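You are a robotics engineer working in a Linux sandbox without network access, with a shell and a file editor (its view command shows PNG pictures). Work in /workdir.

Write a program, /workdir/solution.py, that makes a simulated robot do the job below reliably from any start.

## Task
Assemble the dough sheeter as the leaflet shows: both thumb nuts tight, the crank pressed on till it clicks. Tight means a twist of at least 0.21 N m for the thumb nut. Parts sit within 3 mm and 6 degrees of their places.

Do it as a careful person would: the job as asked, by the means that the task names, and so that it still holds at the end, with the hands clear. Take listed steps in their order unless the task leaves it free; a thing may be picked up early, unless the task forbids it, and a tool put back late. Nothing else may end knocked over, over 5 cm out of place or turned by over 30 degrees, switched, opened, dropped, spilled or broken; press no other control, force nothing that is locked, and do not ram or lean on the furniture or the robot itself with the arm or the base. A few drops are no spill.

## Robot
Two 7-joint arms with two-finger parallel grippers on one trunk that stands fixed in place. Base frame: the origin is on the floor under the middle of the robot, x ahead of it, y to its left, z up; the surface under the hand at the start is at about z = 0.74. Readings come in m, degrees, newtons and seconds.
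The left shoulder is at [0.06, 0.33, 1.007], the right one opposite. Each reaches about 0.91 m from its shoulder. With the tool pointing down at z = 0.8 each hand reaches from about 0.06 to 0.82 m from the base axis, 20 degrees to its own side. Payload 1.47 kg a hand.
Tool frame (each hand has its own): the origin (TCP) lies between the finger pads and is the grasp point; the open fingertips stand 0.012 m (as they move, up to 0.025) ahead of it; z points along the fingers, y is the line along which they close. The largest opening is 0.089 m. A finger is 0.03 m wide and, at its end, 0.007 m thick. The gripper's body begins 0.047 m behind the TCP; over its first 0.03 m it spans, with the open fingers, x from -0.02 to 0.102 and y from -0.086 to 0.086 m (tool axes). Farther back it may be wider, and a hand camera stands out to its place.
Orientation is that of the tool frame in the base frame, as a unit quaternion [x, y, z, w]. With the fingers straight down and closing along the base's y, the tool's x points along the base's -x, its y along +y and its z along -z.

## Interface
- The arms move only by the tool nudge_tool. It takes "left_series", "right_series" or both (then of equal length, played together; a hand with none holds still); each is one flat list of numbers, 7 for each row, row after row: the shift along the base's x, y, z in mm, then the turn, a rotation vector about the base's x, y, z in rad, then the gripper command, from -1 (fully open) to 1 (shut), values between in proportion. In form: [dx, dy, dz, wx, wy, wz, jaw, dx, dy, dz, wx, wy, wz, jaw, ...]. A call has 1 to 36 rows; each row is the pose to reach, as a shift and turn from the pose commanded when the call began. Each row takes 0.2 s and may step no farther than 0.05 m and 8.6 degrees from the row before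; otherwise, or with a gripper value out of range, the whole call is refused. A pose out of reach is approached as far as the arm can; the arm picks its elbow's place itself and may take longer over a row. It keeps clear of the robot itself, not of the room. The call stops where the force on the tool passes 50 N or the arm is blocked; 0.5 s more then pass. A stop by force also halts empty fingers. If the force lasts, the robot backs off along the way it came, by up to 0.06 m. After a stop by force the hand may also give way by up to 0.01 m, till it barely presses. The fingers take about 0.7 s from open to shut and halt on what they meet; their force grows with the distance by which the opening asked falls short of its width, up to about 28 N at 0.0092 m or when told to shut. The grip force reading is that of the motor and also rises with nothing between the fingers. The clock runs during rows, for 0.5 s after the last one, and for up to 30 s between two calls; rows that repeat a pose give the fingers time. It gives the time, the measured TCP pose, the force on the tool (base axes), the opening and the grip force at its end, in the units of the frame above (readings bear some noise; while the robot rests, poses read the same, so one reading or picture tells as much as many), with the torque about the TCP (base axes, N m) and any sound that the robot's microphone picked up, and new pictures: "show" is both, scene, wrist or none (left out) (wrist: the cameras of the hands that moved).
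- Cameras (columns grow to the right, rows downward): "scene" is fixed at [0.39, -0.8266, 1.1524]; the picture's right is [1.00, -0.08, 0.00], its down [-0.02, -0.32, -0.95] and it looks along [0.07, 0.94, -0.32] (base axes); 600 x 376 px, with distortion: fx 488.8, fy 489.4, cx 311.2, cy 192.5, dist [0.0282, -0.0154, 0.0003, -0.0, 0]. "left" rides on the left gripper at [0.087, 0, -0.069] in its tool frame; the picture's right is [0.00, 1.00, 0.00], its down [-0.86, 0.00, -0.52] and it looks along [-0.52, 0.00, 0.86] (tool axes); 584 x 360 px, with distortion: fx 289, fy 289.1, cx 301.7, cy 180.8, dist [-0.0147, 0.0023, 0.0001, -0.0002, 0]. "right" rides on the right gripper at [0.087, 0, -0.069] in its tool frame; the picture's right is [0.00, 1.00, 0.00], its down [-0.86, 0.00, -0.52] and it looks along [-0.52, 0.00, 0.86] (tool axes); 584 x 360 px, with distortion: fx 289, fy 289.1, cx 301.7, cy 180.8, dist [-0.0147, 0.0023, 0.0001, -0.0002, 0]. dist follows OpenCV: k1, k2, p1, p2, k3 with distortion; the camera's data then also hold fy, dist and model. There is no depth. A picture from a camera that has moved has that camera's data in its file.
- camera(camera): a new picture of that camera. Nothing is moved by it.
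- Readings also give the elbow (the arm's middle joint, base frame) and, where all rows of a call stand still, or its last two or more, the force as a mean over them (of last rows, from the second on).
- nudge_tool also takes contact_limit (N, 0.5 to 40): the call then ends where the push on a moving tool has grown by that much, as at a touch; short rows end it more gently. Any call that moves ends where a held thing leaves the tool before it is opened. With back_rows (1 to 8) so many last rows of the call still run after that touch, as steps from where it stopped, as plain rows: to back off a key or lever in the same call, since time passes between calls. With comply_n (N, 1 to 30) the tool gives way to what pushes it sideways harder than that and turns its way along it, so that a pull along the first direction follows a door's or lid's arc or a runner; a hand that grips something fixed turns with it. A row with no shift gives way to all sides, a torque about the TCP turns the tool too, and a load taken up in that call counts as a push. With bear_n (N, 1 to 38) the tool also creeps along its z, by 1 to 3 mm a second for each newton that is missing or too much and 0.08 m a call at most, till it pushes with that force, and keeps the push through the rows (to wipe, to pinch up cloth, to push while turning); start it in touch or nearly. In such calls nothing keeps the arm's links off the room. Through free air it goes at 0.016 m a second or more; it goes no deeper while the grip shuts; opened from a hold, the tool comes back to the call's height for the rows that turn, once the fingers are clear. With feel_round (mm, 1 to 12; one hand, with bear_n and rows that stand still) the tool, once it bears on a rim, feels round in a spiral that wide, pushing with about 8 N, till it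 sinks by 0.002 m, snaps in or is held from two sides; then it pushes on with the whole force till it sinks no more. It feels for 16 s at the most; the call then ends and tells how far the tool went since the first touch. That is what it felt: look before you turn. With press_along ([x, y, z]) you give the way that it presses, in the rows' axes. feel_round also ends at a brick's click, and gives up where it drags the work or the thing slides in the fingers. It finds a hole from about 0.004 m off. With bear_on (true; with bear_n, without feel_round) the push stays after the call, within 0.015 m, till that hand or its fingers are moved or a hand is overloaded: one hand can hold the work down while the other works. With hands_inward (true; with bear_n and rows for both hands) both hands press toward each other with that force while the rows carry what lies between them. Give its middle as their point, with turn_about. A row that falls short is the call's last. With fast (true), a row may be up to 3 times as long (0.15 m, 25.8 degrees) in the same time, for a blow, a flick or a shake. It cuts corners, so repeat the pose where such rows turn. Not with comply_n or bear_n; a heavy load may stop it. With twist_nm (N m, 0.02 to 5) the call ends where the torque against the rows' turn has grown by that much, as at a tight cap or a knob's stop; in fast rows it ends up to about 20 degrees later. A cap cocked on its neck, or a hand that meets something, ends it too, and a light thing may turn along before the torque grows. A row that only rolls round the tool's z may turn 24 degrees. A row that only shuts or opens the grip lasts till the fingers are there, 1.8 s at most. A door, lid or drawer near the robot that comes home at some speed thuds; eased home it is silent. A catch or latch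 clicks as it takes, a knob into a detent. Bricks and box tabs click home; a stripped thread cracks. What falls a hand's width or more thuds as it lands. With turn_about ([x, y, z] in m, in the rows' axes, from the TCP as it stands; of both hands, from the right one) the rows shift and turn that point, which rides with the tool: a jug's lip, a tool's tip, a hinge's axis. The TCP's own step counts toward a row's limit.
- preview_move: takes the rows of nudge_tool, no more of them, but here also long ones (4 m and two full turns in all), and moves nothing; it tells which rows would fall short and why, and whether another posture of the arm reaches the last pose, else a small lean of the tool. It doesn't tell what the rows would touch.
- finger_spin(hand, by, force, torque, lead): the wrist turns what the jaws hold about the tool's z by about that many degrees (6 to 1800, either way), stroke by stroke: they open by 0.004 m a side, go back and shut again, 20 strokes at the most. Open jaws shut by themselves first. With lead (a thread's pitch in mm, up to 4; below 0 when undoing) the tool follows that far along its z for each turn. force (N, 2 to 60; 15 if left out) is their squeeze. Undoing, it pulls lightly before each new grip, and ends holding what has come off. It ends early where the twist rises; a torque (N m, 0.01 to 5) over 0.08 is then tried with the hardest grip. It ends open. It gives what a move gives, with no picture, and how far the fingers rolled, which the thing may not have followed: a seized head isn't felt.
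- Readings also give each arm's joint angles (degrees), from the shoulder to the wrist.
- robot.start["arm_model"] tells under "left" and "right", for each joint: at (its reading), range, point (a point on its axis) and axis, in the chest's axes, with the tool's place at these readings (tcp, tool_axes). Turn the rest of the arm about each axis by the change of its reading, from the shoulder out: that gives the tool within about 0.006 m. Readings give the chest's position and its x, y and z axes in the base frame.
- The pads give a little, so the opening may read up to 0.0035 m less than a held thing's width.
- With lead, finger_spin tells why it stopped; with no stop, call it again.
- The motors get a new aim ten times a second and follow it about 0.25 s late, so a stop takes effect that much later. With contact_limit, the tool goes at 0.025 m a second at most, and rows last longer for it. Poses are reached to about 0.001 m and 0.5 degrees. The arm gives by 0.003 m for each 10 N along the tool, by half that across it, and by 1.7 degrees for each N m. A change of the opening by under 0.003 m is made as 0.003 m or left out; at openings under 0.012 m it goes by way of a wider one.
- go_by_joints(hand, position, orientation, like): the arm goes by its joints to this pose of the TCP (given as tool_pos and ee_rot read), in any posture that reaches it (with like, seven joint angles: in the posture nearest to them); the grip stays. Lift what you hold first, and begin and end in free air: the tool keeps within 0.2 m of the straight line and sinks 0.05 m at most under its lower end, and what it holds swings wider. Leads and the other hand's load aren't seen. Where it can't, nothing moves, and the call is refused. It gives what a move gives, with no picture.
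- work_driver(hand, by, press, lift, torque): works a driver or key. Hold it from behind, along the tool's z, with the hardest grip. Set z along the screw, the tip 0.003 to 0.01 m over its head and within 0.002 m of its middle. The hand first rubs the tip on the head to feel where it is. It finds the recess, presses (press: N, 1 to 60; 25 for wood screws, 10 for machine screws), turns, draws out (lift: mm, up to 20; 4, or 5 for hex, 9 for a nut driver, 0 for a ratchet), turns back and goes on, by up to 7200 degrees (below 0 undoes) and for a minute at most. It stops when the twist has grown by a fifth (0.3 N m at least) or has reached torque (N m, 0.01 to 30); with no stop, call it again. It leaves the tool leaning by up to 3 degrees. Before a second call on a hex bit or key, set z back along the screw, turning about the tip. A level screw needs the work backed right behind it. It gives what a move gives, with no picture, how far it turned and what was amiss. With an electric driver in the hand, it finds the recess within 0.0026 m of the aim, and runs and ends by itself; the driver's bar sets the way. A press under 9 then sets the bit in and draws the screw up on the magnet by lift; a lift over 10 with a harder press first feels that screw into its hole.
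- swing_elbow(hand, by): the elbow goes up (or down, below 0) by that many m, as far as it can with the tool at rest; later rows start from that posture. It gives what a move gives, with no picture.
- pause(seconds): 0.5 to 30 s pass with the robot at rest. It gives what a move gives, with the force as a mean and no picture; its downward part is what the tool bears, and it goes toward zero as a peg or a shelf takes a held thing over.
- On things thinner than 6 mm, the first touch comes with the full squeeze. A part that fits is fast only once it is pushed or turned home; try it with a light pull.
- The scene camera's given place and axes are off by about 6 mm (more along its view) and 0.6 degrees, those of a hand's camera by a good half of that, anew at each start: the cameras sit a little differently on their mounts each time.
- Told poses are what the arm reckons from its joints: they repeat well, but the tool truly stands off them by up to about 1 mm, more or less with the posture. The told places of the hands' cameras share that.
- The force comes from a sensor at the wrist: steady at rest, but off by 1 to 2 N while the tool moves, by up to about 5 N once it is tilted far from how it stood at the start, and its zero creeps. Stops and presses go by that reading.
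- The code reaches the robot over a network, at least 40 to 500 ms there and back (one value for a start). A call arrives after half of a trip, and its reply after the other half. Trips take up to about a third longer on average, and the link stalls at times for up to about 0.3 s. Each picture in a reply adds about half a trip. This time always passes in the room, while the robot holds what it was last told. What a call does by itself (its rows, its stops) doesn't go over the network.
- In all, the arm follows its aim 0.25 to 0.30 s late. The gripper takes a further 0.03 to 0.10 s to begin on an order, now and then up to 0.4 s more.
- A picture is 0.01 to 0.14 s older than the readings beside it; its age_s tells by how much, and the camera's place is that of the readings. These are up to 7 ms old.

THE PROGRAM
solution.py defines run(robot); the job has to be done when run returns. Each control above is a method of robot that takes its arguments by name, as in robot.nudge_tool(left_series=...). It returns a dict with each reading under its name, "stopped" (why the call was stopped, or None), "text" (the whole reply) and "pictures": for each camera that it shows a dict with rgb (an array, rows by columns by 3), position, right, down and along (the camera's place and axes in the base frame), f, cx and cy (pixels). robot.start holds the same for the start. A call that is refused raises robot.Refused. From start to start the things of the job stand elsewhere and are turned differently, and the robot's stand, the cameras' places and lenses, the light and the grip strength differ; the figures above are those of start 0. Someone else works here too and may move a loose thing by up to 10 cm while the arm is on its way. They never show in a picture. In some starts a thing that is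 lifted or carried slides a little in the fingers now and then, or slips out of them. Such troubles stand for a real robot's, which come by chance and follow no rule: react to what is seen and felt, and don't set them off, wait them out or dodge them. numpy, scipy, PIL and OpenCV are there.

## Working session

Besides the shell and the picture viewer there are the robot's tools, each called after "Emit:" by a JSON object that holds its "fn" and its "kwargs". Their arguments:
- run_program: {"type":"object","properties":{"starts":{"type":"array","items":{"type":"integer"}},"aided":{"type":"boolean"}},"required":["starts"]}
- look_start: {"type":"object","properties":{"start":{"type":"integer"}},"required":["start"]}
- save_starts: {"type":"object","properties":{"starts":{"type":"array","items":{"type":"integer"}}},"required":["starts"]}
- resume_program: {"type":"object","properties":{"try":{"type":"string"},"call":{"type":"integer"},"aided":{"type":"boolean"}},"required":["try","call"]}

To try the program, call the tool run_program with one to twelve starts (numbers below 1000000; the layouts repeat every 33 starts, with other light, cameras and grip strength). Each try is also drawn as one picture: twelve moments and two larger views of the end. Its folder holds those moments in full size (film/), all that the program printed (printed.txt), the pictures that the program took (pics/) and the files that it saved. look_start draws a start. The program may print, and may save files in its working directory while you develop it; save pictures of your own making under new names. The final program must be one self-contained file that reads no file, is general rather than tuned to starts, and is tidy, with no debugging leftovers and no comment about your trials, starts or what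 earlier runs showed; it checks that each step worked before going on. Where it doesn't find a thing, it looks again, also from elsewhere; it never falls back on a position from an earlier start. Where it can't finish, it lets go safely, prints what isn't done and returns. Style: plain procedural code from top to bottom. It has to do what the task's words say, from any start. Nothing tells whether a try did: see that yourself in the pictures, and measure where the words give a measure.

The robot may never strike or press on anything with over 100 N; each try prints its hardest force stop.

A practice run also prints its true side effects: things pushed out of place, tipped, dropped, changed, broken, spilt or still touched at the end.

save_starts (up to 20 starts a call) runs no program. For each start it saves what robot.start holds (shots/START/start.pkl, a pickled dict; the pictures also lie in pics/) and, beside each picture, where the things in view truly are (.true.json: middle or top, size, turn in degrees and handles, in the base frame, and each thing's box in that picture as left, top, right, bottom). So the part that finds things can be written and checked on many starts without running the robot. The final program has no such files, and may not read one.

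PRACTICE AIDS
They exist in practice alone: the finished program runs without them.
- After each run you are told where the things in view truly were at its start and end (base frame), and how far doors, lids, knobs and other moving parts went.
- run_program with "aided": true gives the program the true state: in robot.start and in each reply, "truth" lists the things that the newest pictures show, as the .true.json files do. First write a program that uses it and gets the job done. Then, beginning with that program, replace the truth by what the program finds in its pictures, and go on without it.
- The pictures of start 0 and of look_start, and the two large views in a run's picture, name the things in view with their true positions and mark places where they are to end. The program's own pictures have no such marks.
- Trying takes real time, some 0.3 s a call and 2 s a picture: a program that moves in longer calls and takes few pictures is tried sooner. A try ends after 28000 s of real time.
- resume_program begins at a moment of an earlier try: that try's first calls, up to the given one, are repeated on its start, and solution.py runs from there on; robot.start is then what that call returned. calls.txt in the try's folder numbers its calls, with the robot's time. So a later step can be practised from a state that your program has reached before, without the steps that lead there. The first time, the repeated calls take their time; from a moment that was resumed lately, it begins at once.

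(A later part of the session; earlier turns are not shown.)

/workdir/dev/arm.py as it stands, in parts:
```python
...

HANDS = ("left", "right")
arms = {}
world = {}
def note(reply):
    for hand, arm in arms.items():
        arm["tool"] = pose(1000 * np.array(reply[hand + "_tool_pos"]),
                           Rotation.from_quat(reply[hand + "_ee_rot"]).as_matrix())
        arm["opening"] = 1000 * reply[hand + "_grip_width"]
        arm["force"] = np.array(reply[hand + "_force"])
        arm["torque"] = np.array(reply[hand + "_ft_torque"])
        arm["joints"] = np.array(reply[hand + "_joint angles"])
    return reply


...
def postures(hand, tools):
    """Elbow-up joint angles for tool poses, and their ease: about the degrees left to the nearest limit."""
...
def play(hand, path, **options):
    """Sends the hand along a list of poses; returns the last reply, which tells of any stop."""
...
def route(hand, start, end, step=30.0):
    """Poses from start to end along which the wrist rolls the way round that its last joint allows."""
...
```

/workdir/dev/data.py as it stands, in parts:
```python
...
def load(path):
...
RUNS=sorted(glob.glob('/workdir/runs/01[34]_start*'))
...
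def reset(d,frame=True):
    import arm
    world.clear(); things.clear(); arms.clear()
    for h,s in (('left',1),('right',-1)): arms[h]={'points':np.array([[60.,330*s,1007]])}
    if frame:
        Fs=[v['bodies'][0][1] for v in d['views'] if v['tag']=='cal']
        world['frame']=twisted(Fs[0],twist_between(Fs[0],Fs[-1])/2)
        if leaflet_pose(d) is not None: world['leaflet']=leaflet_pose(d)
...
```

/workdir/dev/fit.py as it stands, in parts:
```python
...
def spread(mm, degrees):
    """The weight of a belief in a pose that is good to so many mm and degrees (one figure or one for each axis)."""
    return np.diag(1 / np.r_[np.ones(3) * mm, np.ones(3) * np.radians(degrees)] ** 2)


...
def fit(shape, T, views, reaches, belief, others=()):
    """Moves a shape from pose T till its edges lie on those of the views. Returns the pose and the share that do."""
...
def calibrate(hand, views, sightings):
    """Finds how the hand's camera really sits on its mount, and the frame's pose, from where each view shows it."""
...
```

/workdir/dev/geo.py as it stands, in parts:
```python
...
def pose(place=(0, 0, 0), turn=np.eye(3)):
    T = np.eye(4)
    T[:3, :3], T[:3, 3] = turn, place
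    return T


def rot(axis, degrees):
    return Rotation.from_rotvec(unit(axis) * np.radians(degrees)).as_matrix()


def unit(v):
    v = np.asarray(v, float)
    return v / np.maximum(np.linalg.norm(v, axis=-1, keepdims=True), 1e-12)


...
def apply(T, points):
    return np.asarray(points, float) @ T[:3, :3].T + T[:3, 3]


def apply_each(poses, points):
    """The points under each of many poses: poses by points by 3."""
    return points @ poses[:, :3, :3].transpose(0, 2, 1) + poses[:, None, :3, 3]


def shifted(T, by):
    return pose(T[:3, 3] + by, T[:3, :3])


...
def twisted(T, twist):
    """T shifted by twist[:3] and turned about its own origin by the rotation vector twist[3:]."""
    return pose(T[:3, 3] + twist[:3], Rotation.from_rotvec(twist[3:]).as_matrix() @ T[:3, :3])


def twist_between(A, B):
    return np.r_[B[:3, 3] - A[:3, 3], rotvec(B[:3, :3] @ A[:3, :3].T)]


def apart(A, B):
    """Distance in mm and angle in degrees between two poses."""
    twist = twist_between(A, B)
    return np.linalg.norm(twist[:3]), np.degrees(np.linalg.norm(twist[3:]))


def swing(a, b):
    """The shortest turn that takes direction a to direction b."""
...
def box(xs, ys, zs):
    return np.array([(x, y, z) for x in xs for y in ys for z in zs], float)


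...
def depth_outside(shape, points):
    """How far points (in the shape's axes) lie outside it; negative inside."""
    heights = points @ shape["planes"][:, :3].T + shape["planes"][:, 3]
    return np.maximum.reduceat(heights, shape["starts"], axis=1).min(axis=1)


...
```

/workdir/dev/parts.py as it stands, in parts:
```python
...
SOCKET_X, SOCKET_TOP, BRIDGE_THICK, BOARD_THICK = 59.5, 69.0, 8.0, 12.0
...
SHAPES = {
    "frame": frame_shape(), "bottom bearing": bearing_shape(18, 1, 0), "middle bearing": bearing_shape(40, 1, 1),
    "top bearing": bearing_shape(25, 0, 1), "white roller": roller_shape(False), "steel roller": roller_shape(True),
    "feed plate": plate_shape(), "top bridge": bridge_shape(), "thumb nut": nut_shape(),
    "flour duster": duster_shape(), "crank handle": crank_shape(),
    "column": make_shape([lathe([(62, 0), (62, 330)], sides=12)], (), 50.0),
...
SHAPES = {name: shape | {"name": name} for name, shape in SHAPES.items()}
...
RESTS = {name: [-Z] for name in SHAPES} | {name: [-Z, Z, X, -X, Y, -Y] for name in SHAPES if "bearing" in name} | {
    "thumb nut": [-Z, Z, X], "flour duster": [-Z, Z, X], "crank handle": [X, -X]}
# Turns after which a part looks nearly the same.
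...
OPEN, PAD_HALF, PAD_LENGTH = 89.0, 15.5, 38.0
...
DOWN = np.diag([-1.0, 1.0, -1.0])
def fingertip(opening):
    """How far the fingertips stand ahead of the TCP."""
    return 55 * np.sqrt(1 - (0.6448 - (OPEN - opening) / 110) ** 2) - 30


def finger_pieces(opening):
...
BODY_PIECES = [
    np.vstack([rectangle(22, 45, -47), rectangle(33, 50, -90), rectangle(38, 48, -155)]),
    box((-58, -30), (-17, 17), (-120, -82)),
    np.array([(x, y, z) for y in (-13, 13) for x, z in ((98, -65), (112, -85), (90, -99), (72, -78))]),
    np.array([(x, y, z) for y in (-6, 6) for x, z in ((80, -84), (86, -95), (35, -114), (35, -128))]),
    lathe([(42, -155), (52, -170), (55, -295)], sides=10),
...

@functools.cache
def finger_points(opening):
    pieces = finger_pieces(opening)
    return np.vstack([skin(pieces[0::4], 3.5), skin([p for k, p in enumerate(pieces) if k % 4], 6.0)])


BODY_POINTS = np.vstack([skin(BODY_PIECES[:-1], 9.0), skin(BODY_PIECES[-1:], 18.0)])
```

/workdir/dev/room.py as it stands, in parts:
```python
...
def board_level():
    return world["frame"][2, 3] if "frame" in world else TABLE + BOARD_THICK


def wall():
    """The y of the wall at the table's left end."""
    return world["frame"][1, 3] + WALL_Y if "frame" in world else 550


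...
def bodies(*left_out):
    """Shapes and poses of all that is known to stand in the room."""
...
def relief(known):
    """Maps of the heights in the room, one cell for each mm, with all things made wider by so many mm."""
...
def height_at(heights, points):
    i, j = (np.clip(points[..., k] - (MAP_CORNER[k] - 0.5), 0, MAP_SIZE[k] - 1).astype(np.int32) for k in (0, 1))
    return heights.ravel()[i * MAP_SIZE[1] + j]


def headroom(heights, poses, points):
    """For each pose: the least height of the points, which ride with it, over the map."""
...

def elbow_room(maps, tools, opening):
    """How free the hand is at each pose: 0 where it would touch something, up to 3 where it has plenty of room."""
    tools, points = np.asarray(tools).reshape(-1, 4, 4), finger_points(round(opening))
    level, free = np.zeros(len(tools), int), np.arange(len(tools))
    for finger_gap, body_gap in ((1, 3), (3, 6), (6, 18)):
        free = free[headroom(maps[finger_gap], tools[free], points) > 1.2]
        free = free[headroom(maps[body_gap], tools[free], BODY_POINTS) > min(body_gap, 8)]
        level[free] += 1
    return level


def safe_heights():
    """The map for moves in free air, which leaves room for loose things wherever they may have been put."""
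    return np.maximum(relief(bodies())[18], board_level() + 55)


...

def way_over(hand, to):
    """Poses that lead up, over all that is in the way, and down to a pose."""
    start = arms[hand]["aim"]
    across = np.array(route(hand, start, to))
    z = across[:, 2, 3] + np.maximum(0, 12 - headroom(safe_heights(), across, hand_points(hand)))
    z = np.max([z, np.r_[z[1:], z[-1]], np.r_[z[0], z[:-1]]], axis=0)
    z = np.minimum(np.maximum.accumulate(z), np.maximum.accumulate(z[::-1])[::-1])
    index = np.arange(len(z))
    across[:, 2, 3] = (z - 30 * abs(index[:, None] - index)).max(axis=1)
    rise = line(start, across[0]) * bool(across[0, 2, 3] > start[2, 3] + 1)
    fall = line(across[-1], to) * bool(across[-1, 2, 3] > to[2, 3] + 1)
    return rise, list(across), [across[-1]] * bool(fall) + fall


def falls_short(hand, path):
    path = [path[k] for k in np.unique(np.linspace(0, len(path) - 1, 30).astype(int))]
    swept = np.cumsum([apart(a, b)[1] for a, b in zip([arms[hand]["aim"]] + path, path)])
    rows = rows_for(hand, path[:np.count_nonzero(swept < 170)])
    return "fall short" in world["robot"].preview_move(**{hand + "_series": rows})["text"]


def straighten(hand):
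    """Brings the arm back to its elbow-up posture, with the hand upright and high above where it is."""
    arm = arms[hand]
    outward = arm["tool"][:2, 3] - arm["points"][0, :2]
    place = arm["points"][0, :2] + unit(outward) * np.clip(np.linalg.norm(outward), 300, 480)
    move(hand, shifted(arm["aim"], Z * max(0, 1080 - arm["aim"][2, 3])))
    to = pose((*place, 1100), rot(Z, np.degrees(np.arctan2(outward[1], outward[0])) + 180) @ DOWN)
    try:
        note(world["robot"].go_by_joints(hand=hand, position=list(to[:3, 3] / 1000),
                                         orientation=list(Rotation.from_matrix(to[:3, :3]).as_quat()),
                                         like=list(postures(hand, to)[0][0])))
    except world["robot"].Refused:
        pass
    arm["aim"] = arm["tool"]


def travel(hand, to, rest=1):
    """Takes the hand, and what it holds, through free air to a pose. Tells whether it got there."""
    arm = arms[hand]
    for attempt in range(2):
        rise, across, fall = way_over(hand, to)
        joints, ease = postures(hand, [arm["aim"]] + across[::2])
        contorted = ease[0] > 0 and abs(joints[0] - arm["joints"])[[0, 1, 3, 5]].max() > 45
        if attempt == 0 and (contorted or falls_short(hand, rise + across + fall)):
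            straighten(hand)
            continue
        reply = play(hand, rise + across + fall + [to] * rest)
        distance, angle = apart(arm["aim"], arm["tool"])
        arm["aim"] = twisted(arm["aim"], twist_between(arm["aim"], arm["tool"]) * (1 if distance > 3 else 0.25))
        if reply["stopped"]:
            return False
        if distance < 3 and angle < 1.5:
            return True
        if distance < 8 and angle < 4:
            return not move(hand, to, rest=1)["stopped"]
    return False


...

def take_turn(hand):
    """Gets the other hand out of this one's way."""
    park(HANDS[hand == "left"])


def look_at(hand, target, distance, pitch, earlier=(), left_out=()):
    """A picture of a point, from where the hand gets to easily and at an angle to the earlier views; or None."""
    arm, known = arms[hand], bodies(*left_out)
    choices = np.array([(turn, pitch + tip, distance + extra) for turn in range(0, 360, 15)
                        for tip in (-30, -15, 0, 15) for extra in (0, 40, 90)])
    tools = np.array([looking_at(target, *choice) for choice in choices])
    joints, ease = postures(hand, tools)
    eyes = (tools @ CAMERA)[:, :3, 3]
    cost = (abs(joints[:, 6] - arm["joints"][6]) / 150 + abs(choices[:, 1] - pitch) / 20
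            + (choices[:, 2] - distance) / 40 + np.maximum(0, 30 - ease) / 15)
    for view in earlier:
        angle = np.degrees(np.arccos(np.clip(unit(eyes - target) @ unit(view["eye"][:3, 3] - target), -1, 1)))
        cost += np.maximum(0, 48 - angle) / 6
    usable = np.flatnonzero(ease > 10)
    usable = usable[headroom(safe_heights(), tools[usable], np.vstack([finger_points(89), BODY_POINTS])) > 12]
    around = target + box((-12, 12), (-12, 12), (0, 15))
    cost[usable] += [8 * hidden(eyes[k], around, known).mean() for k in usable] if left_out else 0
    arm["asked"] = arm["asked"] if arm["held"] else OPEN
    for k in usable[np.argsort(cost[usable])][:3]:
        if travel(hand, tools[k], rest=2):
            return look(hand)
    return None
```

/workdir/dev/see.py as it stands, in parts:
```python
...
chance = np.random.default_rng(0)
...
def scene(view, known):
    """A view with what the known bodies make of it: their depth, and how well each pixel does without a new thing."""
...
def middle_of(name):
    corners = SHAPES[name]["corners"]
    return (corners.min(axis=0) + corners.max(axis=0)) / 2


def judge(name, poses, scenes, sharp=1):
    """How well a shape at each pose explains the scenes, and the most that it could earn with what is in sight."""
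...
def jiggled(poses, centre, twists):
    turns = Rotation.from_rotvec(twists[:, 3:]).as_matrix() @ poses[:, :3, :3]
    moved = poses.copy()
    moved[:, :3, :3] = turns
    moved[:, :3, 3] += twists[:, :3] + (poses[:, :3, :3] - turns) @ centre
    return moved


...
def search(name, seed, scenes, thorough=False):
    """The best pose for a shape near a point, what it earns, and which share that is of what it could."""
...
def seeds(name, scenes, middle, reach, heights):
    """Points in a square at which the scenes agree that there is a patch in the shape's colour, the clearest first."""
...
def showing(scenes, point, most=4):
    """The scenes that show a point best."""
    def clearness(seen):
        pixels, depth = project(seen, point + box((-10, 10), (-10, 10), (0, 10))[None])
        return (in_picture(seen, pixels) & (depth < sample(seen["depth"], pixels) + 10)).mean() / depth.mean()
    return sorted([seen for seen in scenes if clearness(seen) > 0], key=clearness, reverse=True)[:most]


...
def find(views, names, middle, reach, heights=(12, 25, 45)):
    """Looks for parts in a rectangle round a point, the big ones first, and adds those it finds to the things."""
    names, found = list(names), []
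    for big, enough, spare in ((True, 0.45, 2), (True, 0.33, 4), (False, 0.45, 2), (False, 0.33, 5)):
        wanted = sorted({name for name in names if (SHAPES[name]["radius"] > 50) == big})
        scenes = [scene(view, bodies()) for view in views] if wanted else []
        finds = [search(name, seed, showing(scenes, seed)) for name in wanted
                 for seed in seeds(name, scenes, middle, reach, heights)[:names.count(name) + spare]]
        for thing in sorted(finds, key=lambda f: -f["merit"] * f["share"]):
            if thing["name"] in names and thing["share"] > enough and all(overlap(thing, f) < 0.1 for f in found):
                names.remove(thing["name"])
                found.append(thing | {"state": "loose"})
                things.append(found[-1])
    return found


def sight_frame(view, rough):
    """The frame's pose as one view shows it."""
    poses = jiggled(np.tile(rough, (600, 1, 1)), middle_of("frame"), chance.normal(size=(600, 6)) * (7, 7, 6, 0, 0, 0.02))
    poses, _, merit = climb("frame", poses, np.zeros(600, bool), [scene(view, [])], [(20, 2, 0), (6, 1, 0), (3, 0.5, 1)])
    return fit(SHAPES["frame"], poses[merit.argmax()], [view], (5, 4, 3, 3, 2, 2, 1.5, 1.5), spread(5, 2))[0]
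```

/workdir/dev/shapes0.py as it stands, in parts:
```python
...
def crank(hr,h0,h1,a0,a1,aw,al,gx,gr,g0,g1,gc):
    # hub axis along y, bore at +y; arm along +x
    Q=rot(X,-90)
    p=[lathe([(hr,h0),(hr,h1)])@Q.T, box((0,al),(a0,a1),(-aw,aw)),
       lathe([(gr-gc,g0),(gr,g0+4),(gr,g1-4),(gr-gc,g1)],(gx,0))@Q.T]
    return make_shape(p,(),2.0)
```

```bash
cd /workdir/dev && python3 - <<'EOF'
import re
s=open('room.py').read()
a=s.index('def elbow_room('); b=s.index('def safe_heights(')
s=s[:a]+'''@functools.cache
def hand_cloud(openings):
    """Points on the hand as its fingers go between two openings: a few corners, the fingers, and the body."""
    corners = np.vstack([*finger_pieces(openings[0])[0::4], *finger_pieces(openings[1])[3::4], *BODY_PIECES[:3]])
    return corners, np.vstack([finger_points(opening) for opening in openings]), BODY_POINTS


def lifts_needed(maps, tools, openings, most):
    """How far the hand must be raised from each pose to clear the room by a small, a fair and a wide margin."""
    corners, fingers, body = hand_cloud(tuple(round(opening) for opening in openings))
    lifts, free = np.full((len(tools), 3), np.inf), np.flatnonzero(headroom(maps[1], tools, corners) > 1.2 - most)
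    for k, (finger_gap, body_gap) in enumerate(((1, 3), (3, 6), (6, 18))):
        need = np.maximum(1.2 - headroom(maps[finger_gap], tools[free], fingers),
                          min(body_gap, 8) - headroom(maps[body_gap], tools[free], body))
        free, need = free[need <= most], need[need <= most]
        lifts[free, k] = np.maximum(need, 0)
    return lifts


def reach(hand, tools):
    """Joint angles and ease for tool poses; no ease near the wall or far over on the other hand's side."""
    tools = np.asarray(tools).reshape(-1, 4, 4)
    y, (joints, ease) = apply_each(tools, HAND_OUTLINE)[..., 1], postures(hand, tools)
    return joints, np.where((y.max(axis=1) < wall() - 30) & ((y * SIDES[hand]).min(axis=1) > -330), ease, -90)


'''+s[b:]
s=s.replace('''    across = np.array(route(hand, start, to))
''','''    across = np.array(route(hand, start, to))
    across[1:-1, 1, 3] -= eased(apply_each(across, HAND_OUTLINE)[..., 1].max(axis=1) - (wall() - 30), 12)[1:-1].clip(0)
''')
s=s.replace('''    index = np.arange(len(z))
    across[:, 2, 3] = (z - 30 * abs(index[:, None] - index)).max(axis=1)
''','''    across[:, 2, 3] = eased(z, 30)
''')
s=s.replace('''def way_over(''','''def eased(values, slope):
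    """The least values that are no lower than these and change by no more than the slope from one to the next."""
    index = np.arange(len(values))
    return (values - slope * abs(index[:, None] - index)).max(axis=1)


def way_over(''')
s=s.replace('''    move(hand, shifted(arm["aim"], Z * max(0, 1080 - arm["aim"][2, 3])))
    to = pose((*place, 1100), rot(Z, np.degrees(np.arctan2(outward[1], outward[0])) + 180) @ DOWN)
''','''    place[1] = min(place[1], wall() - 280)
    move(hand, shifted(arm["aim"], Z * max(0, 1080 - arm["aim"][2, 3])))
    move(hand, shifted(arm["aim"], Y * min(0, wall() - 280 - arm["aim"][1, 3])))
    to = pose((*place, 1100), rot(Z, np.degrees(np.arctan2(outward[1], outward[0])) + 180) @ DOWN)
''')
a=s.index('def travel('); b=s.index('def take_turn(')
s=s[:a]+'''def raise_elbow(hand):
    """Swings the elbow back over the line from shoulder to wrist, where it has drifted to one side."""
    arm = arms[hand]
    outward = arm["tool"][:3, 3] - 245 * arm["tool"][:3, 2] - arm["points"][0]
    if abs(unit(np.cross(outward, Z)) @ (arm["elbow"] - arm["points"][0])) > 70:
        try:
            note(world["robot"].swing_elbow(hand=hand, by=0.15))
        except world["robot"].Refused:
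            pass


def travel(hand, to, rest=1):
    """Takes the hand, and what it holds, through free air to a pose. Tells whether it got there."""
    arm = arms[hand]
    raise_elbow(hand)
    for attempt in range(2):
        rise, across, fall = way_over(hand, to)
        joints, ease = postures(hand, arm["aim"])
        contorted = ease[0] > 0 and abs(joints[0] - arm["joints"])[[1, 3, 5]].max() > 45
        if attempt == 0 and (contorted or falls_short(hand, rise + across + fall)):
            straighten(hand)
            continue
        reply = play(hand, rise + across + [across[-1]] * (1 if fall else rest))
        if fall and not reply["stopped"] and apart(arm["aim"], arm["tool"])[0] < 8:
            reply = play(hand, fall + [to] * rest, contact_limit=8)
        distance, angle = apart(to, arm["tool"])
        arm["aim"] = twisted(arm["aim"], twist_between(arm["aim"], arm["tool"]) * (1 if distance > 3 else 0.25))
        if reply["stopped"]:
            return False
        if distance < 3 and angle < 1.5:
            return True
        if distance < 8 and angle < 4:
            return not move(hand, to, rest=1)["stopped"]
    return False


def park(hand):
    to = pose((330, min(480 * SIDES[hand], wall() - 190), 1090), rot(Z, 180) @ DOWN)
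    return apart(to, arms[hand]["tool"])[0] < 20 or travel(hand, to, rest=0)


'''+s[b:]
s=s.replace('''    return rise, list(across), [across[-1]] * bool(fall) + fall''','''    return rise, list(across), fall''')
s=s.replace('''    joints, ease = postures(hand, tools)
    eyes''','''    joints, ease = reach(hand, tools)
    eyes''')
open('room.py','w').write(s)
s=open('arm.py').read()
s=s.replace('HANDS = ("left", "right")\n','HANDS, SIDES = ("left", "right"), {"left": 1, "right": -1}\n')
s=s.replace('''        arm["torque"] = np.array(reply[hand + "_ft_torque"])
''','''        arm["elbow"] = 1000 * np.array(reply[hand + "_elbow"])
''')
open('arm.py','w').write(s)
s=open('parts.py').read()
s+='''HAND_OUTLINE = np.vstack([*finger_pieces(OPEN), *BODY_PIECES])
HAND_OUTLINE = HAND_OUTLINE[ConvexHull(HAND_OUTLINE).vertices]
'''
s=s.replace('''    "thumb nut": [-Z, Z, X], "flour duster": [-Z, Z, X], "crank handle": [X, -X]}''','''    "thumb nut": [-Z, Z, X], "flour duster": [-Z, Z, X], "crank handle": [X, -X], "feed plate": [-Z, Z]}''')
open('parts.py','w').write(s)
EOF
cat > plan.py <<'EOF'
from see import *

# ----------------------------------------------------------------------------------------------------------------
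# Choosing a hand and a grip, and where to set a part down when it cannot go to its seat in one move
# ----------------------------------------------------------------------------------------------------------------


def pinch(axis, width, xs, ys, zs, sideways=9):
    """Two opposite faces that the fingers can close on, given by the patch midway between them."""
    return {"axis": axis, "width": width, "sideways": sideways,
            "patch": np.unique(box(*(np.linspace(*ends, 11) for ends in (xs, ys, zs))), axis=0)}


def bearing_pinches(height):
    xs, ys, zs, flat = (-17, 17), (-11.5, 11.5), (-height / 2, height / 2), (0, 0)
    return [pinch(Y, 23, xs, flat, zs), pinch(X, 34, flat, ys, zs, 5), pinch(Z, height, xs, ys, flat)]


# A part is mounted by its first pinch; the others serve to turn it over.
PINCHES = {
    "bottom bearing": bearing_pinches(18), "middle bearing": bearing_pinches(40), "top bearing": bearing_pinches(25),
    "white roller": [pinch(X, 36, (0, 0), (-55, 55), (-5, 5), 24)],
    "steel roller": [pinch(X, 36, (0, 0), (-55, 55), (-5, 5), 24)],
    "feed plate": [pinch(Y, 4, (-34, 34), (57.75, 57.75), (4.3, 21.3), 14)],
    "top bridge": [pinch(X, 46, (0, 0), (-65, 65), (0, BRIDGE_THICK), 16)],
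    "thumb nut": [pinch(Y, 27.2, (-2, 2), (0, 0), (-3.2, 8))],
    "flour duster": [pinch(Y, 37, (-4, 4), (0, 0), (-12, 23.7))],
    "crank handle": [pinch(Y, 10.2, (-6.3, 6.3), (-17.4, -17.4), (-43, -12), 1),
                     pinch(Z, 22, (-4, 4), (-66, -26), (-55, -55), 6)],
}
ROUND = {"white roller": Y, "steel roller": Y, "thumb nut": Z, "flour duster": Z}
# The turns that leave a part as it is.
SYMMETRIES = {name: [np.eye(3), rot(Z, 180)] for name in PINCHES} | {
    name: [rot(axis, angle) for angle in range(0, 360, 15)] for name, axis in ROUND.items()} | {
    "middle bearing": [np.eye(3), rot(X, 180), rot(Y, 180), rot(Z, 180)], "crank handle": [np.eye(3)]}
# From how high a part may slide down into its seat, where the hand has no room to take it all the way.
SLIDES = {"bottom bearing": 45, "middle bearing": 40, "top bearing": 10, "thumb nut": 3, "feed plate": 3}
GAP = 9.0


@functools.cache
def grips(name):
    """All ways to hold a part: the tool's poses in the part's axes, the widths, costs, and which will do to mount."""
    shape, found = SHAPES[name], []
    for number, faces in enumerate(PINCHES[name]):
        axis, patch, width = faces["axis"], faces["patch"], faces["width"]
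        ways = [rot(axis, angle) @ (X if axis[2] else -Z) for angle in range(0, 360, 15)]
        tools = np.array([pose(patch.mean(axis=0), np.c_[np.cross(y, z), y, z]) @ pose((x, 0, depth - fingertip(width)))
                          for z in ways for y in (axis, -axis) for depth in np.arange(-12, 19, 2.0)
                          for x in np.linspace(-1, 1, 5) * faces["sideways"]])
        on_pad = np.einsum("nij,npi->npj", tools[:, :3, :3], patch - tools[:, None, :3, 3]) - Z * fingertip(width)
        covered = np.clip(np.min([PAD_HALF - abs(on_pad[..., 0]), -on_pad[..., 2], on_pad[..., 2] + PAD_LENGTH],
                                 axis=0) / 3, 0, 1)
        share = covered.sum(axis=1) / covered.sum(axis=1).max()
        lever = np.linalg.norm(covered @ patch / (covered.sum(axis=1)[:, None] + 1e-6) - patch.mean(axis=0), axis=1)
        cost = 3 * (1 - share) ** 2 + lever / 40 + abs(on_pad[..., 0].mean(axis=1)) / 40 + 0.3 * (number > 0)
        good = np.flatnonzero(share > 0.25)
        hand = np.vstack([finger_points(round(width + 2)), finger_points(round(width + GAP)), BODY_POINTS + 3 * Z])
        for k in good:
            points = apply(tools[k], hand)
            points = points[((points > shape["corners"].min(axis=0)) & (points < shape["corners"].max(axis=0))).all(axis=1)]
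            if not len(points) or depth_outside(shape, points).min() > 0:
                found.append((tools[k], width, cost[k], number == 0))
    return dict(zip(("pose", "width", "cost", "mounts"), (np.array(column) for column in zip(*found))))


def some(table, index):
    return {key: column[index] for key, column in table.items()}


def equivalents(name, T):
    """The poses in which a part fills the same space as at T."""
    axis = T[:3, :3] @ ROUND.get(name, 0 * Z)
    if np.linalg.norm(axis[:2]) > 0.1:
        T = pose(T[:3, 3], swing(T[:3, :3] @ PINCHES[name][0]["axis"], np.cross(Z, axis)) @ T[:3, :3])
        T = T if T[:3, :3] @ ROUND[name] @ axis > 0 else T @ pose(turn=rot(PINCHES[name][0]["axis"], 180))
    return np.array([T @ pose(turn=turn) for turn in SYMMETRIES[name]])


def seat_poses(name, seat):
    if name == "crank handle":
        return np.array([world["frame"] @ seat @ pose(turn=rot(Y, angle)) for angle in range(-120, 121, 15)])
    return equivalents(name, world["frame"] @ seat)


def options(held, poses, maps, most_tilt, most_lift=0, hands=HANDS):
    """For each hand, each of a part's poses and each grip: what it costs to have the hand there, and its pose."""
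    tools = (poses[:, None] @ held["pose"]).reshape(-1, 4, 4)
    widths, tilts = np.tile(held["width"], len(poses)), np.degrees(np.arccos(np.clip(-tools[:, 2, 2], -1, 1)))
    cost = np.full(len(tools), np.inf)
    for width in np.unique(widths):
        k = np.flatnonzero((widths == width) & (tilts < most_tilt) & (abs(tools[:, 2, 1]) < 0.55))
        lifts = lifts_needed(maps, tools[k], (width, width + GAP), most_lift)
        costs = lifts / (3 + most_lift / 2) + (1.6, 0.5, 0)
        cost[k] = costs.min(axis=1) + (tilts[k] / most_tilt) ** 1.5 * 1.5 + 2 * abs(tools[k, 2, 1])
        tools[k, 2, 3] += np.nan_to_num(lifts[np.arange(len(k)), costs.argmin(axis=1)], posinf=0)
    k, costs = np.flatnonzero(np.isfinite(cost)), np.full((len(HANDS), len(tools)), np.inf)
    for hand in hands if len(k) else ():
        ease = reach(hand, tools[k])[1]
        costs[HANDS.index(hand), k] = np.where(ease > 6, cost[k] + np.maximum(0, 35 - ease) / 15, np.inf)
    return costs.reshape(len(HANDS), len(poses), -1), tools.reshape(len(poses), -1, 4, 4)


def pick_options(name, T, maps, failed=()):
    """For each hand and grip: the least cost of picking a part up that way, and the part's pose that goes with it."""
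    poses = equivalents(name, T)
    costs, tools = options(grips(name), poses, maps, 63)
    for tool in failed:
        costs += 2 * ((abs(tools[..., :3, :3] - tool[:3, :3]).max(axis=(2, 3)) < 0.4)
                      & (np.linalg.norm(tools[..., :3, 3] - tool[:3, 3], axis=2) < 15))
    return costs.min(axis=1) + grips(name)["cost"], poses[costs.argmin(axis=1)]


def mount_options(name, seat, held, maps, hands=HANDS):
    hands = [hand for hand in hands if hand == "right" or name != "crank handle"]
    return options(held, seat_poses(name, seat), maps, 34, SLIDES.get(name, 0), hands)


def resting(name, down):
    """A part's pose with that side down, above the origin and standing on its level."""
    turn = swing(down, -Z)
    return pose(-turn @ middle_of(name) * (1, 1, 0) - Z * (SHAPES[name]["corners"] @ turn[2]).min(), turn)


def rest_options(name, picks):
    """The ways in which a part, picked up at these costs, can be set down in the open: the most upright first."""
    held, found = grips(name), []
    for down in RESTS[name] + [X, -X] * (name == "feed plate"):
        T = resting(name, down)
        tools = T @ held["pose"]
        tilts = np.degrees(np.arccos(np.clip(-tools[:, 2, 2], -1, 1)))
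        lowest = np.array([(hand_cloud((round(width), round(width + GAP)))[0] @ tool[2, :3]).min() + tool[2, 3]
                           for tool, width in zip(tools, held["width"])])
        costs = picks + np.where((tilts < 63) & (lowest > -1.5) & (abs(tools[:, 2, 1]) < 0.1),
                                 tilts / 60 + np.maximum(0, 1.2 - lowest) / 3, np.inf)
        upright = max((T[:3, :3] @ turn)[2, 2] for turn in SYMMETRIES[name]) if name != "crank handle" else 1
        for hand, cost in zip(HANDS, costs):
            best = np.argsort(cost)[:8]
            if np.isfinite(cost[best[0]]):
                found.append((round(1 - upright), cost[best[0]], hand, T, best[np.isfinite(cost[best])]))
    return sorted(found, key=lambda option: option[:2])


def in_the_way(places):
    """Whether things at these places (frame's axes) would lie under the feed plates or in the swing of the crank."""
    x, y = abs(places[..., 0]), places[..., 1]
    return ((x < 130) & (abs(y) < 125)) | ((x < 95) & (y < 0) & (y > -205))


def free_spots(name, maps):
    """Open places on the board, well apart from each other, with how crowded each is."""
    grid = np.array([(x, y, 0) for x in range(-140, 91, 10) for y in range(-380, 381, 10)], float)
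    spots = apply(world["frame"], grid[~in_the_way(grid)])
    distances = cv2.distanceTransform((maps[0] < board_level() + 2).astype(np.uint8), cv2.DIST_L2, 5)
    room = height_at(distances, spots) - np.linalg.norm(SHAPES[name]["corners"] - middle_of(name), axis=1).max()
    found = []
    for k in np.argsort(-room - 5 * chance.random(len(room))):
        if room[k] > 8 and len(found) < 12 and all(np.linalg.norm(spots[k] - spot) > 70 for spot, _ in found):
            found.append((spots[k], max(0, 60 - room[k]) / 40))
    return found


def stagings(name, picks, maps):
    """A few good moves that set a part down in the open, as upright as can be."""
    spots, found = free_spots(name, maps), []
    for lean, _, hand, T, index in rest_options(name, picks) if spots else ():
        if len(found) >= 6 and lean > found[-1]["lean"]:
            break
        poses = np.array([pose(spot, rot(Z, yaw)) @ T for spot, _ in spots for yaw in range(0, 360, 30)])
        side = HANDS.index(hand)
        costs = options(some(grips(name), index), poses, maps, 63, 3, [hand])[0][side] + picks[side, index]
        costs += (np.repeat([crowded for _, crowded in spots], 12) + 0.3 * chance.random(len(poses)))[:, None]
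        for _ in range(4):
            p, g = np.unravel_index(costs.argmin(), costs.shape)
            if np.isfinite(costs[p, g]):
                found.append({"hand": hand, "grip": index[g], "spot": poses[p], "cost": costs[p, g], "lean": lean})
            costs[p // 12 * 12:p // 12 * 12 + 12] += 1
            costs[p % 12::12] += 1.5
            costs[p] = np.inf
    return sorted(found, key=lambda move: (move["lean"], move["cost"]))[:8]


def plan(thing, seat):
    """The next move for a loose thing on its way to a seat (or just into the open, with no seat); or None."""
    name, maps = thing["name"], relief(bodies(thing))
    held, mounts = grips(name), np.full((len(HANDS), len(grips(name)["cost"])), np.inf)
    if seat is not None:
        mounts[:, held["mounts"]] = mount_options(name, seat, some(held, held["mounts"]), maps)[0].min(axis=1)
    picks, poses = pick_options(name, thing["pose"], maps, thing.get("failed", ()))
    side, grip = np.unravel_index((picks + mounts).argmin(), picks.shape)
    best = {"hand": HANDS[side], "grip": grip, "spot": None, "cost": (picks + mounts).min()}
    for move in stagings(name, picks, maps) if best["cost"] > 8 else ():
        if move["cost"] + 3 < best["cost"]:
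            after = pick_options(name, move["spot"], maps)[0]
            rest = (after + mounts).min()
            if not np.isfinite(rest):
                rest = min([20 + 10 * lean + cost for lean, cost, *_ in rest_options(name, after)], default=80)
            if move["cost"] + 2 + rest < best["cost"]:
                best = move | {"cost": move["cost"] + 2 + rest}
    if not np.isfinite(best["cost"]):
        return None
    return best | {"pose": poses[HANDS.index(best["hand"]), best["grip"]], "grip": some(held, best["grip"])}
EOF
cat > p1.py <<'EOF'
from plan import *
import time
for n in PINCHES:
    t=time.time(); g=grips(n); print(n,len(g['cost']),g['mounts'].sum(),round(time.time()-t,1),g['cost'].min().round(2))
print(len(finger_points(23)),len(BODY_POINTS),len(HAND_OUTLINE))
EOF
export OMP_NUM_THREADS=1 OPENBLAS_NUM_THREADS=1; python3 p1.py
```

```text
bottom bearing 8244 2764 1.8 0.01
middle bearing 9352 3476 1.8 0.01
top bearing 8384 2804 1.7 0.03
white roller 1648 1648 0.6 0.09
steel roller 1624 1624 0.5 0.09
feed plate 366 366 0.9 0.34
top bridge 1756 1756 0.8 0.01
thumb nut 2332 2332 0.5 0.0
flour duster 2684 2684 0.6 0.0
crank handle 2100 320 2.0 0.06
1212 933 36
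```

```bash
cd /workdir/dev && cat t5.py t6.py; cat ../runs/016_start43/calls.txt | head -20; cat ../runs/014_start40/printed.txt
```

```text
from data import *
from see import *
from multiprocessing import Pool
def one(r):
    d=load(r); out=[]; mounts={}
    for h in HANDS:
      for mode in (0,1):
        reset(d,False); F=d['frame']
        vs=[dict(v) for v in d['views'] if v['tag']=='cal' and v['hand']==h]
        for v in vs: v['eye']=v['told']=v['tool']@CAMERA if mode else v['told']
        F2,slip=calibrate(h,vs,[sight_frame(v,shifted(F,(5,-5,0))) for v in vs])
        t=twist_between(F,F2); m=twist_between(np.eye(4),arms[h]['mount'])
        out.append(np.r_[int(r[-2:]),mode,t[:3],np.degrees(t[5]),slip,m[:3],np.degrees(m[3:])])
      mounts[h]=(arms[h]['mount'],F2)
    pickle.dump(mounts,open(f'../tmp/mounts{r[-2:]}.pkl','wb'))
    return out
if __name__=='__main__':
    with Pool(2) as p: R=np.vstack(p.map(one,RUNS))
    np.set_printoptions(suppress=True,linewidth=150,precision=2)
    for mode in (0,1): x=R[R[:,1]==mode]; print(mode,'mean',x[:,2:].mean(0),'\n   std',x[:,2:].std(0),'max slip',x[:,6].max())
    print(R[(R[:,0]==40)|(R[:,0]==43)])
from data import *
from see import *
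from multiprocessing import Pool
import time
def one(r):
    d=load(r); reset(d,False); t0=time.time()
    vs=[v|{'eye':v['told']} for v in d['views'][:2]]; sc=[scene(v,[]) for v in vs]
    fs=[search('frame',s,sc) for s in seeds('frame',sc,(550,0),(350,450),(30,))[:3]]
    f=max(fs,key=lambda f:f['merit']); t=twist_between(d['frame'],f['pose'])
    o=f"{r[-2:]} frame {t[:3].round()} {np.degrees(t[5]).round()%180} {[round(f['share'],2) for f in fs]} {time.time()-t0:.0f}s"
    reset(d); L=world.pop('leaflet',None); t0=time.time()
    vs=[v for v in d['views'] if v['tag']!='close']; sc=[scene(v,bodies()) for v in vs]
    fs=[search('leaflet',s,showing(sc,s)) for s in seeds('leaflet',sc,apply(world['frame'],(330,0,0)),(150,350),(40,100))[:3]]
    f=max(fs,key=lambda f:f['merit']); t=twist_between(L,f['pose']) if L is not None else twist_between(world['frame'],f['pose'])
    return o+f" leaflet {L is not None} {t[:3].round()} {np.degrees(t[5]).round(1)} {[round(f['share'],2) for f in fs]} {time.time()-t0:.0f}s"
if __name__=='__main__':
    with Pool(2) as p:
        for o in p.imap(one,RUNS): print(o.replace('np.float64',''))
1 0.2 s preview_move
2 6.6 s nudge_tool
3 8.3 s nudge_tool
4 8.6 s preview_move
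5 15.0 s nudge_tool
6 16.7 s nudge_tool
7 16.9 s camera
8 17.3 s preview_move
9 20.4 s nudge_tool
10 20.8 s preview_move
11 24.7 s nudge_tool
12 25.0 s camera
13 25.3 s camera
14 25.7 s camera
15 26.3 s preview_move
16 31.5 s nudge_tool
17 31.8 s camera
18 32.3 s camera
19 32.7 s camera
20 33.2 s preview_move
```

```bash
cd /workdir/dev && cat >> see.py <<'EOF'


def refind(name, T, scenes, wide, narrow, axes=np.eye(3)):
    """Finds a shape again near a pose, and the share of it that the scenes bear out.

    wide and narrow tell how far off it may be and how far it likely is, in mm along the axes and degrees round them.
    """
    turn, poses = np.kron(np.eye(2), axes), T[None]
    scale, belief = np.r_[wide[:3], np.radians(wide[3:])], turn @ spread(narrow[:3], narrow[3:]) @ turn.T
    for count, shrink, sharp in ((900, 1, 0), (400, 0.3, 0), (200, 0.12, 1), (200, 0.05, 1)):
        twists = chance.normal(size=(count, 6)) * chance.random((count, 1)) * scale * shrink @ turn.T
        poses = np.concatenate([poses, jiggled(poses[chance.integers(len(poses), size=count)], middle_of(name), twists)])
        poses = poses[np.argsort(-judge(name, poses, scenes, sharp)[0])[:8]]
    poses = np.array([fit(SHAPES[name], start, scenes, (4, 3, 3, 2, 2, 1.5, 1.5), belief, scenes[0]["known"])[0]
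                      for start in (T, poses[0])])
    earned, possible = judge(name, poses, scenes)
    k = int(earned[1] > earned[0] + 0.05 * possible[0])
    return poses[k], earned[k] / (possible[k] + 30)
EOF
python3 - <<'EOF'
s=open('/workdir/dev/see.py').read()
a=s.index('def sight_frame('); b=s.index('def refind(')
s=s[:a]+s[b:]
s=s.replace('(False, 0.33, 5))','(False, 0.28, 5))')
open('/workdir/dev/see.py','w').write(s)
EOF
cat > t6.py <<'EOF'
from data import *
from see import *
from multiprocessing import Pool
import time
def one(r):
    d=load(r); reset(d,False); t0=time.time()
    vs=[v|{'eye':v['told']} for v in d['views'][:2]]; sc=[scene(v,[]) for v in vs]
    fs=[search('frame',s,sc) for s in seeds('frame',sc,(550,0),(350,450),(30,))[:3]]
    f=max(fs,key=lambda f:f['merit']); F=f['pose']
    if F[0,0]<0: F=F@pose(turn=rot(Z,180))
    t=twist_between(d['frame'],F)
    o=f"{r[-2:]} frame {t[:3].round()} {np.degrees(t[5]).round()} {[round(f['share'],2) for f in fs]} {time.time()-t0:.0f}s"
    reset(d); L=world.pop('leaflet',None); t0=time.time(); world['frame']=F
    sc=[scene(v,bodies()) for v in vs]
    fs=[search('leaflet',s,showing(sc,s)) for s in seeds('leaflet',sc,apply(world['frame'],(330,0,0)),(150,350),(40,100))[:3]]
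    f=max(fs,key=lambda f:f['merit']); t=twist_between(L,f['pose']) if L is not None else twist_between(world['frame'],f['pose'])
    o+=f" leaflet {L is not None} {t[:3].round()} {np.degrees(t[5]).round(1)} {[round(f['share'],2) for f in fs]} {time.time()-t0:.0f}s"
    for h in HANDS:
        reset(d,False); world['frame']=F
        vs=[v|{'eye':v['told']} for v in d['views'] if v['tag']=='cal' and v['hand']==h]
        S=[refind('frame',F,[scene(v,[])],(10,10,8,.5,.5,2),(5,5,5,2,2,2)) for v in vs]
        F2,slip=calibrate(h,vs,[s[0] for s in S])
        o+=f"\n      {h} {twist_between(d['frame'],F2)[:3].round(1)} slip {slip:.2f} {np.round([s[1] for s in S],2)}"
    return o
if __name__=='__main__':
    with Pool(2) as p:
        for o in p.imap(one,RUNS): print(o.replace('np.float64',''))
EOF
export OMP_NUM_THREADS=1 OPENBLAS_NUM_THREADS=1; python3 t6.py
```

```text
36 frame [-3.  0.  2.] -0.0 [(0.7)] 3s leaflet False [243.  66. -11.] -15.7 [(0.67)] 1s
      left [-0.7  0.3  0. ] slip 0.18 [0.78 0.69 0.67]
      right [-0.4  0.2  1.3] slip 0.13 [0.72 0.68 0.64]
55 frame [ 5.  0. -1.] -1.0 [(0.62)] 3s leaflet True [-4. 25. -1.] -0.2 [(0.36)] 1s
      left [-0.3  0.2  1.7] slip 0.25 [0.72 0.69 0.66]
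      right [-0.   0.1 -0.8] slip 0.14 [0.74 0.71 0.66]
33 frame [ 1. -2.  1.] 0.0 [(0.67)] 1s leaflet False [243. -34. -11.] 16.2 [(0.67)] 0s
      left [0.7 0.2 1.4] slip 0.24 [0.74 0.67 0.69]
      right [0.1 0.4 0.8] slip 0.29 [0.75 0.69 0.69]
39 frame [ 1. -2.  1.] 0.0 [(0.67)] 1s leaflet True [ 8. -1.  2.] -0.0 [(0.69)] 0s
      left [0.1 0.6 0.6] slip 0.25 [0.78 0.73 0.68]
      right [-0.   0.5  0.5] slip 0.39 [0.72 0.68 0.57]
40 frame [ 2. 10.  1.] -0.0 [(0.61)] 1s leaflet True [ 7. -1.  1.] -0.1 [(0.65)] 0s
      left [ 0.8 -0.4  0.5] slip 0.12 [0.74 0.66 0.69]
      right [ 0.1 -0.2  1.7] slip 0.26 [0.75 0.69 0.76]
42 frame [ 3. -3.  0.] 0.0 [(0.6)] 1s leaflet True [-1. -3.  1.] -0.0 [(0.65)] 0s
      left [-0.1 -0.6 -0.5] slip 0.20 [0.78 0.67 0.68]
      right [0.3 0.  0.2] slip 0.08 [0.73 0.66 0.69]
43 frame [ 2. -2. -0.] 0.0 [(0.6)] 1s leaflet True [ 7. -6. -0.] -2.2 [(0.66)] 0s
      left [0.  0.1 0.8] slip 0.21 [0.73 0.69 0.72]
      right [0.2 0.9 0.5] slip 0.17 [0.72 0.66 0.66]
46 frame [1. 5. 2.] -0.0 [(0.7)] 1s leaflet True [4. 4. 3.] -0.1 [(0.67)] 0s
      left [-0.2  0.   0.9] slip 0.12 [0.77 0.67 0.69]
      right [-0.1  1.3 -0.2] slip 0.27 [0.75 0.7  0.67]
49 frame [-6.  2. -0.] 1.0 [(0.63)] 1s leaflet True [5. 3. 0.] 0.0 [(0.69)] 0s
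      left [-0.7  0.6  0.6] slip 0.19 [0.76 0.68 0.66]
      right [0.1 0.3 1.9] slip 0.33 [0.72 0.68 0.73]
54 frame [4. 3. 0.] 1.0 [(0.57)] 1s leaflet True [5. 7. 0.] -2.3 [(0.69)] 0s
      left [0.4 0.3 0.5] slip 0.24 [0.74 0.68 0.63]
      right [ 0.4 -0.2  0. ] slip 0.24 [0.74 0.67 0.68]
57 frame [3. 4. 1.] 0.0 [(0.65)] 1s leaflet True [-1.  8.  1.] -2.2 [(0.69), (0.67)] 0s
      left [ 0.2 -0.   0.4] slip 0.27 [0.76 0.66 0.69]
      right [ 0.1  1.4 -0.3] slip 0.33 [0.75 0.69 0.69]
61 frame [ 1.  5. -2.] -2.0 [(0.64)] 1s leaflet True [ 7.  0. -1.] 0.1 [(0.68)] 0s
      left [-0.  -0.1  0.9] slip 0.07 [0.75 0.67 0.69]
      right [0.4 0.5 0.6] slip 0.27 [0.75 0.67 0.68]
63 frame [ 1. -2. -2.] 0.0 [(0.69)] 1s leaflet False [236. -47. -12.] -6.2 [(0.69)] 0s
      left [0.3 1.9 1.9] slip 0.22 [0.77 0.64 0.65]
      right [-0.1  0.4  1.1] slip 0.19 [0.76 0.68 0.68]
64 frame [ 3. -1.  1.] 1.0 [(0.58)] 1s leaflet True [5. 3. 2.] 0.0 [(0.68)] 0s
      left [ 0.  -0.2  0.6] slip 0.18 [0.77 0.67 0.68]
      right [-0.1  0.4  0.9] slip 0.12 [0.74 0.68 0.67]
```

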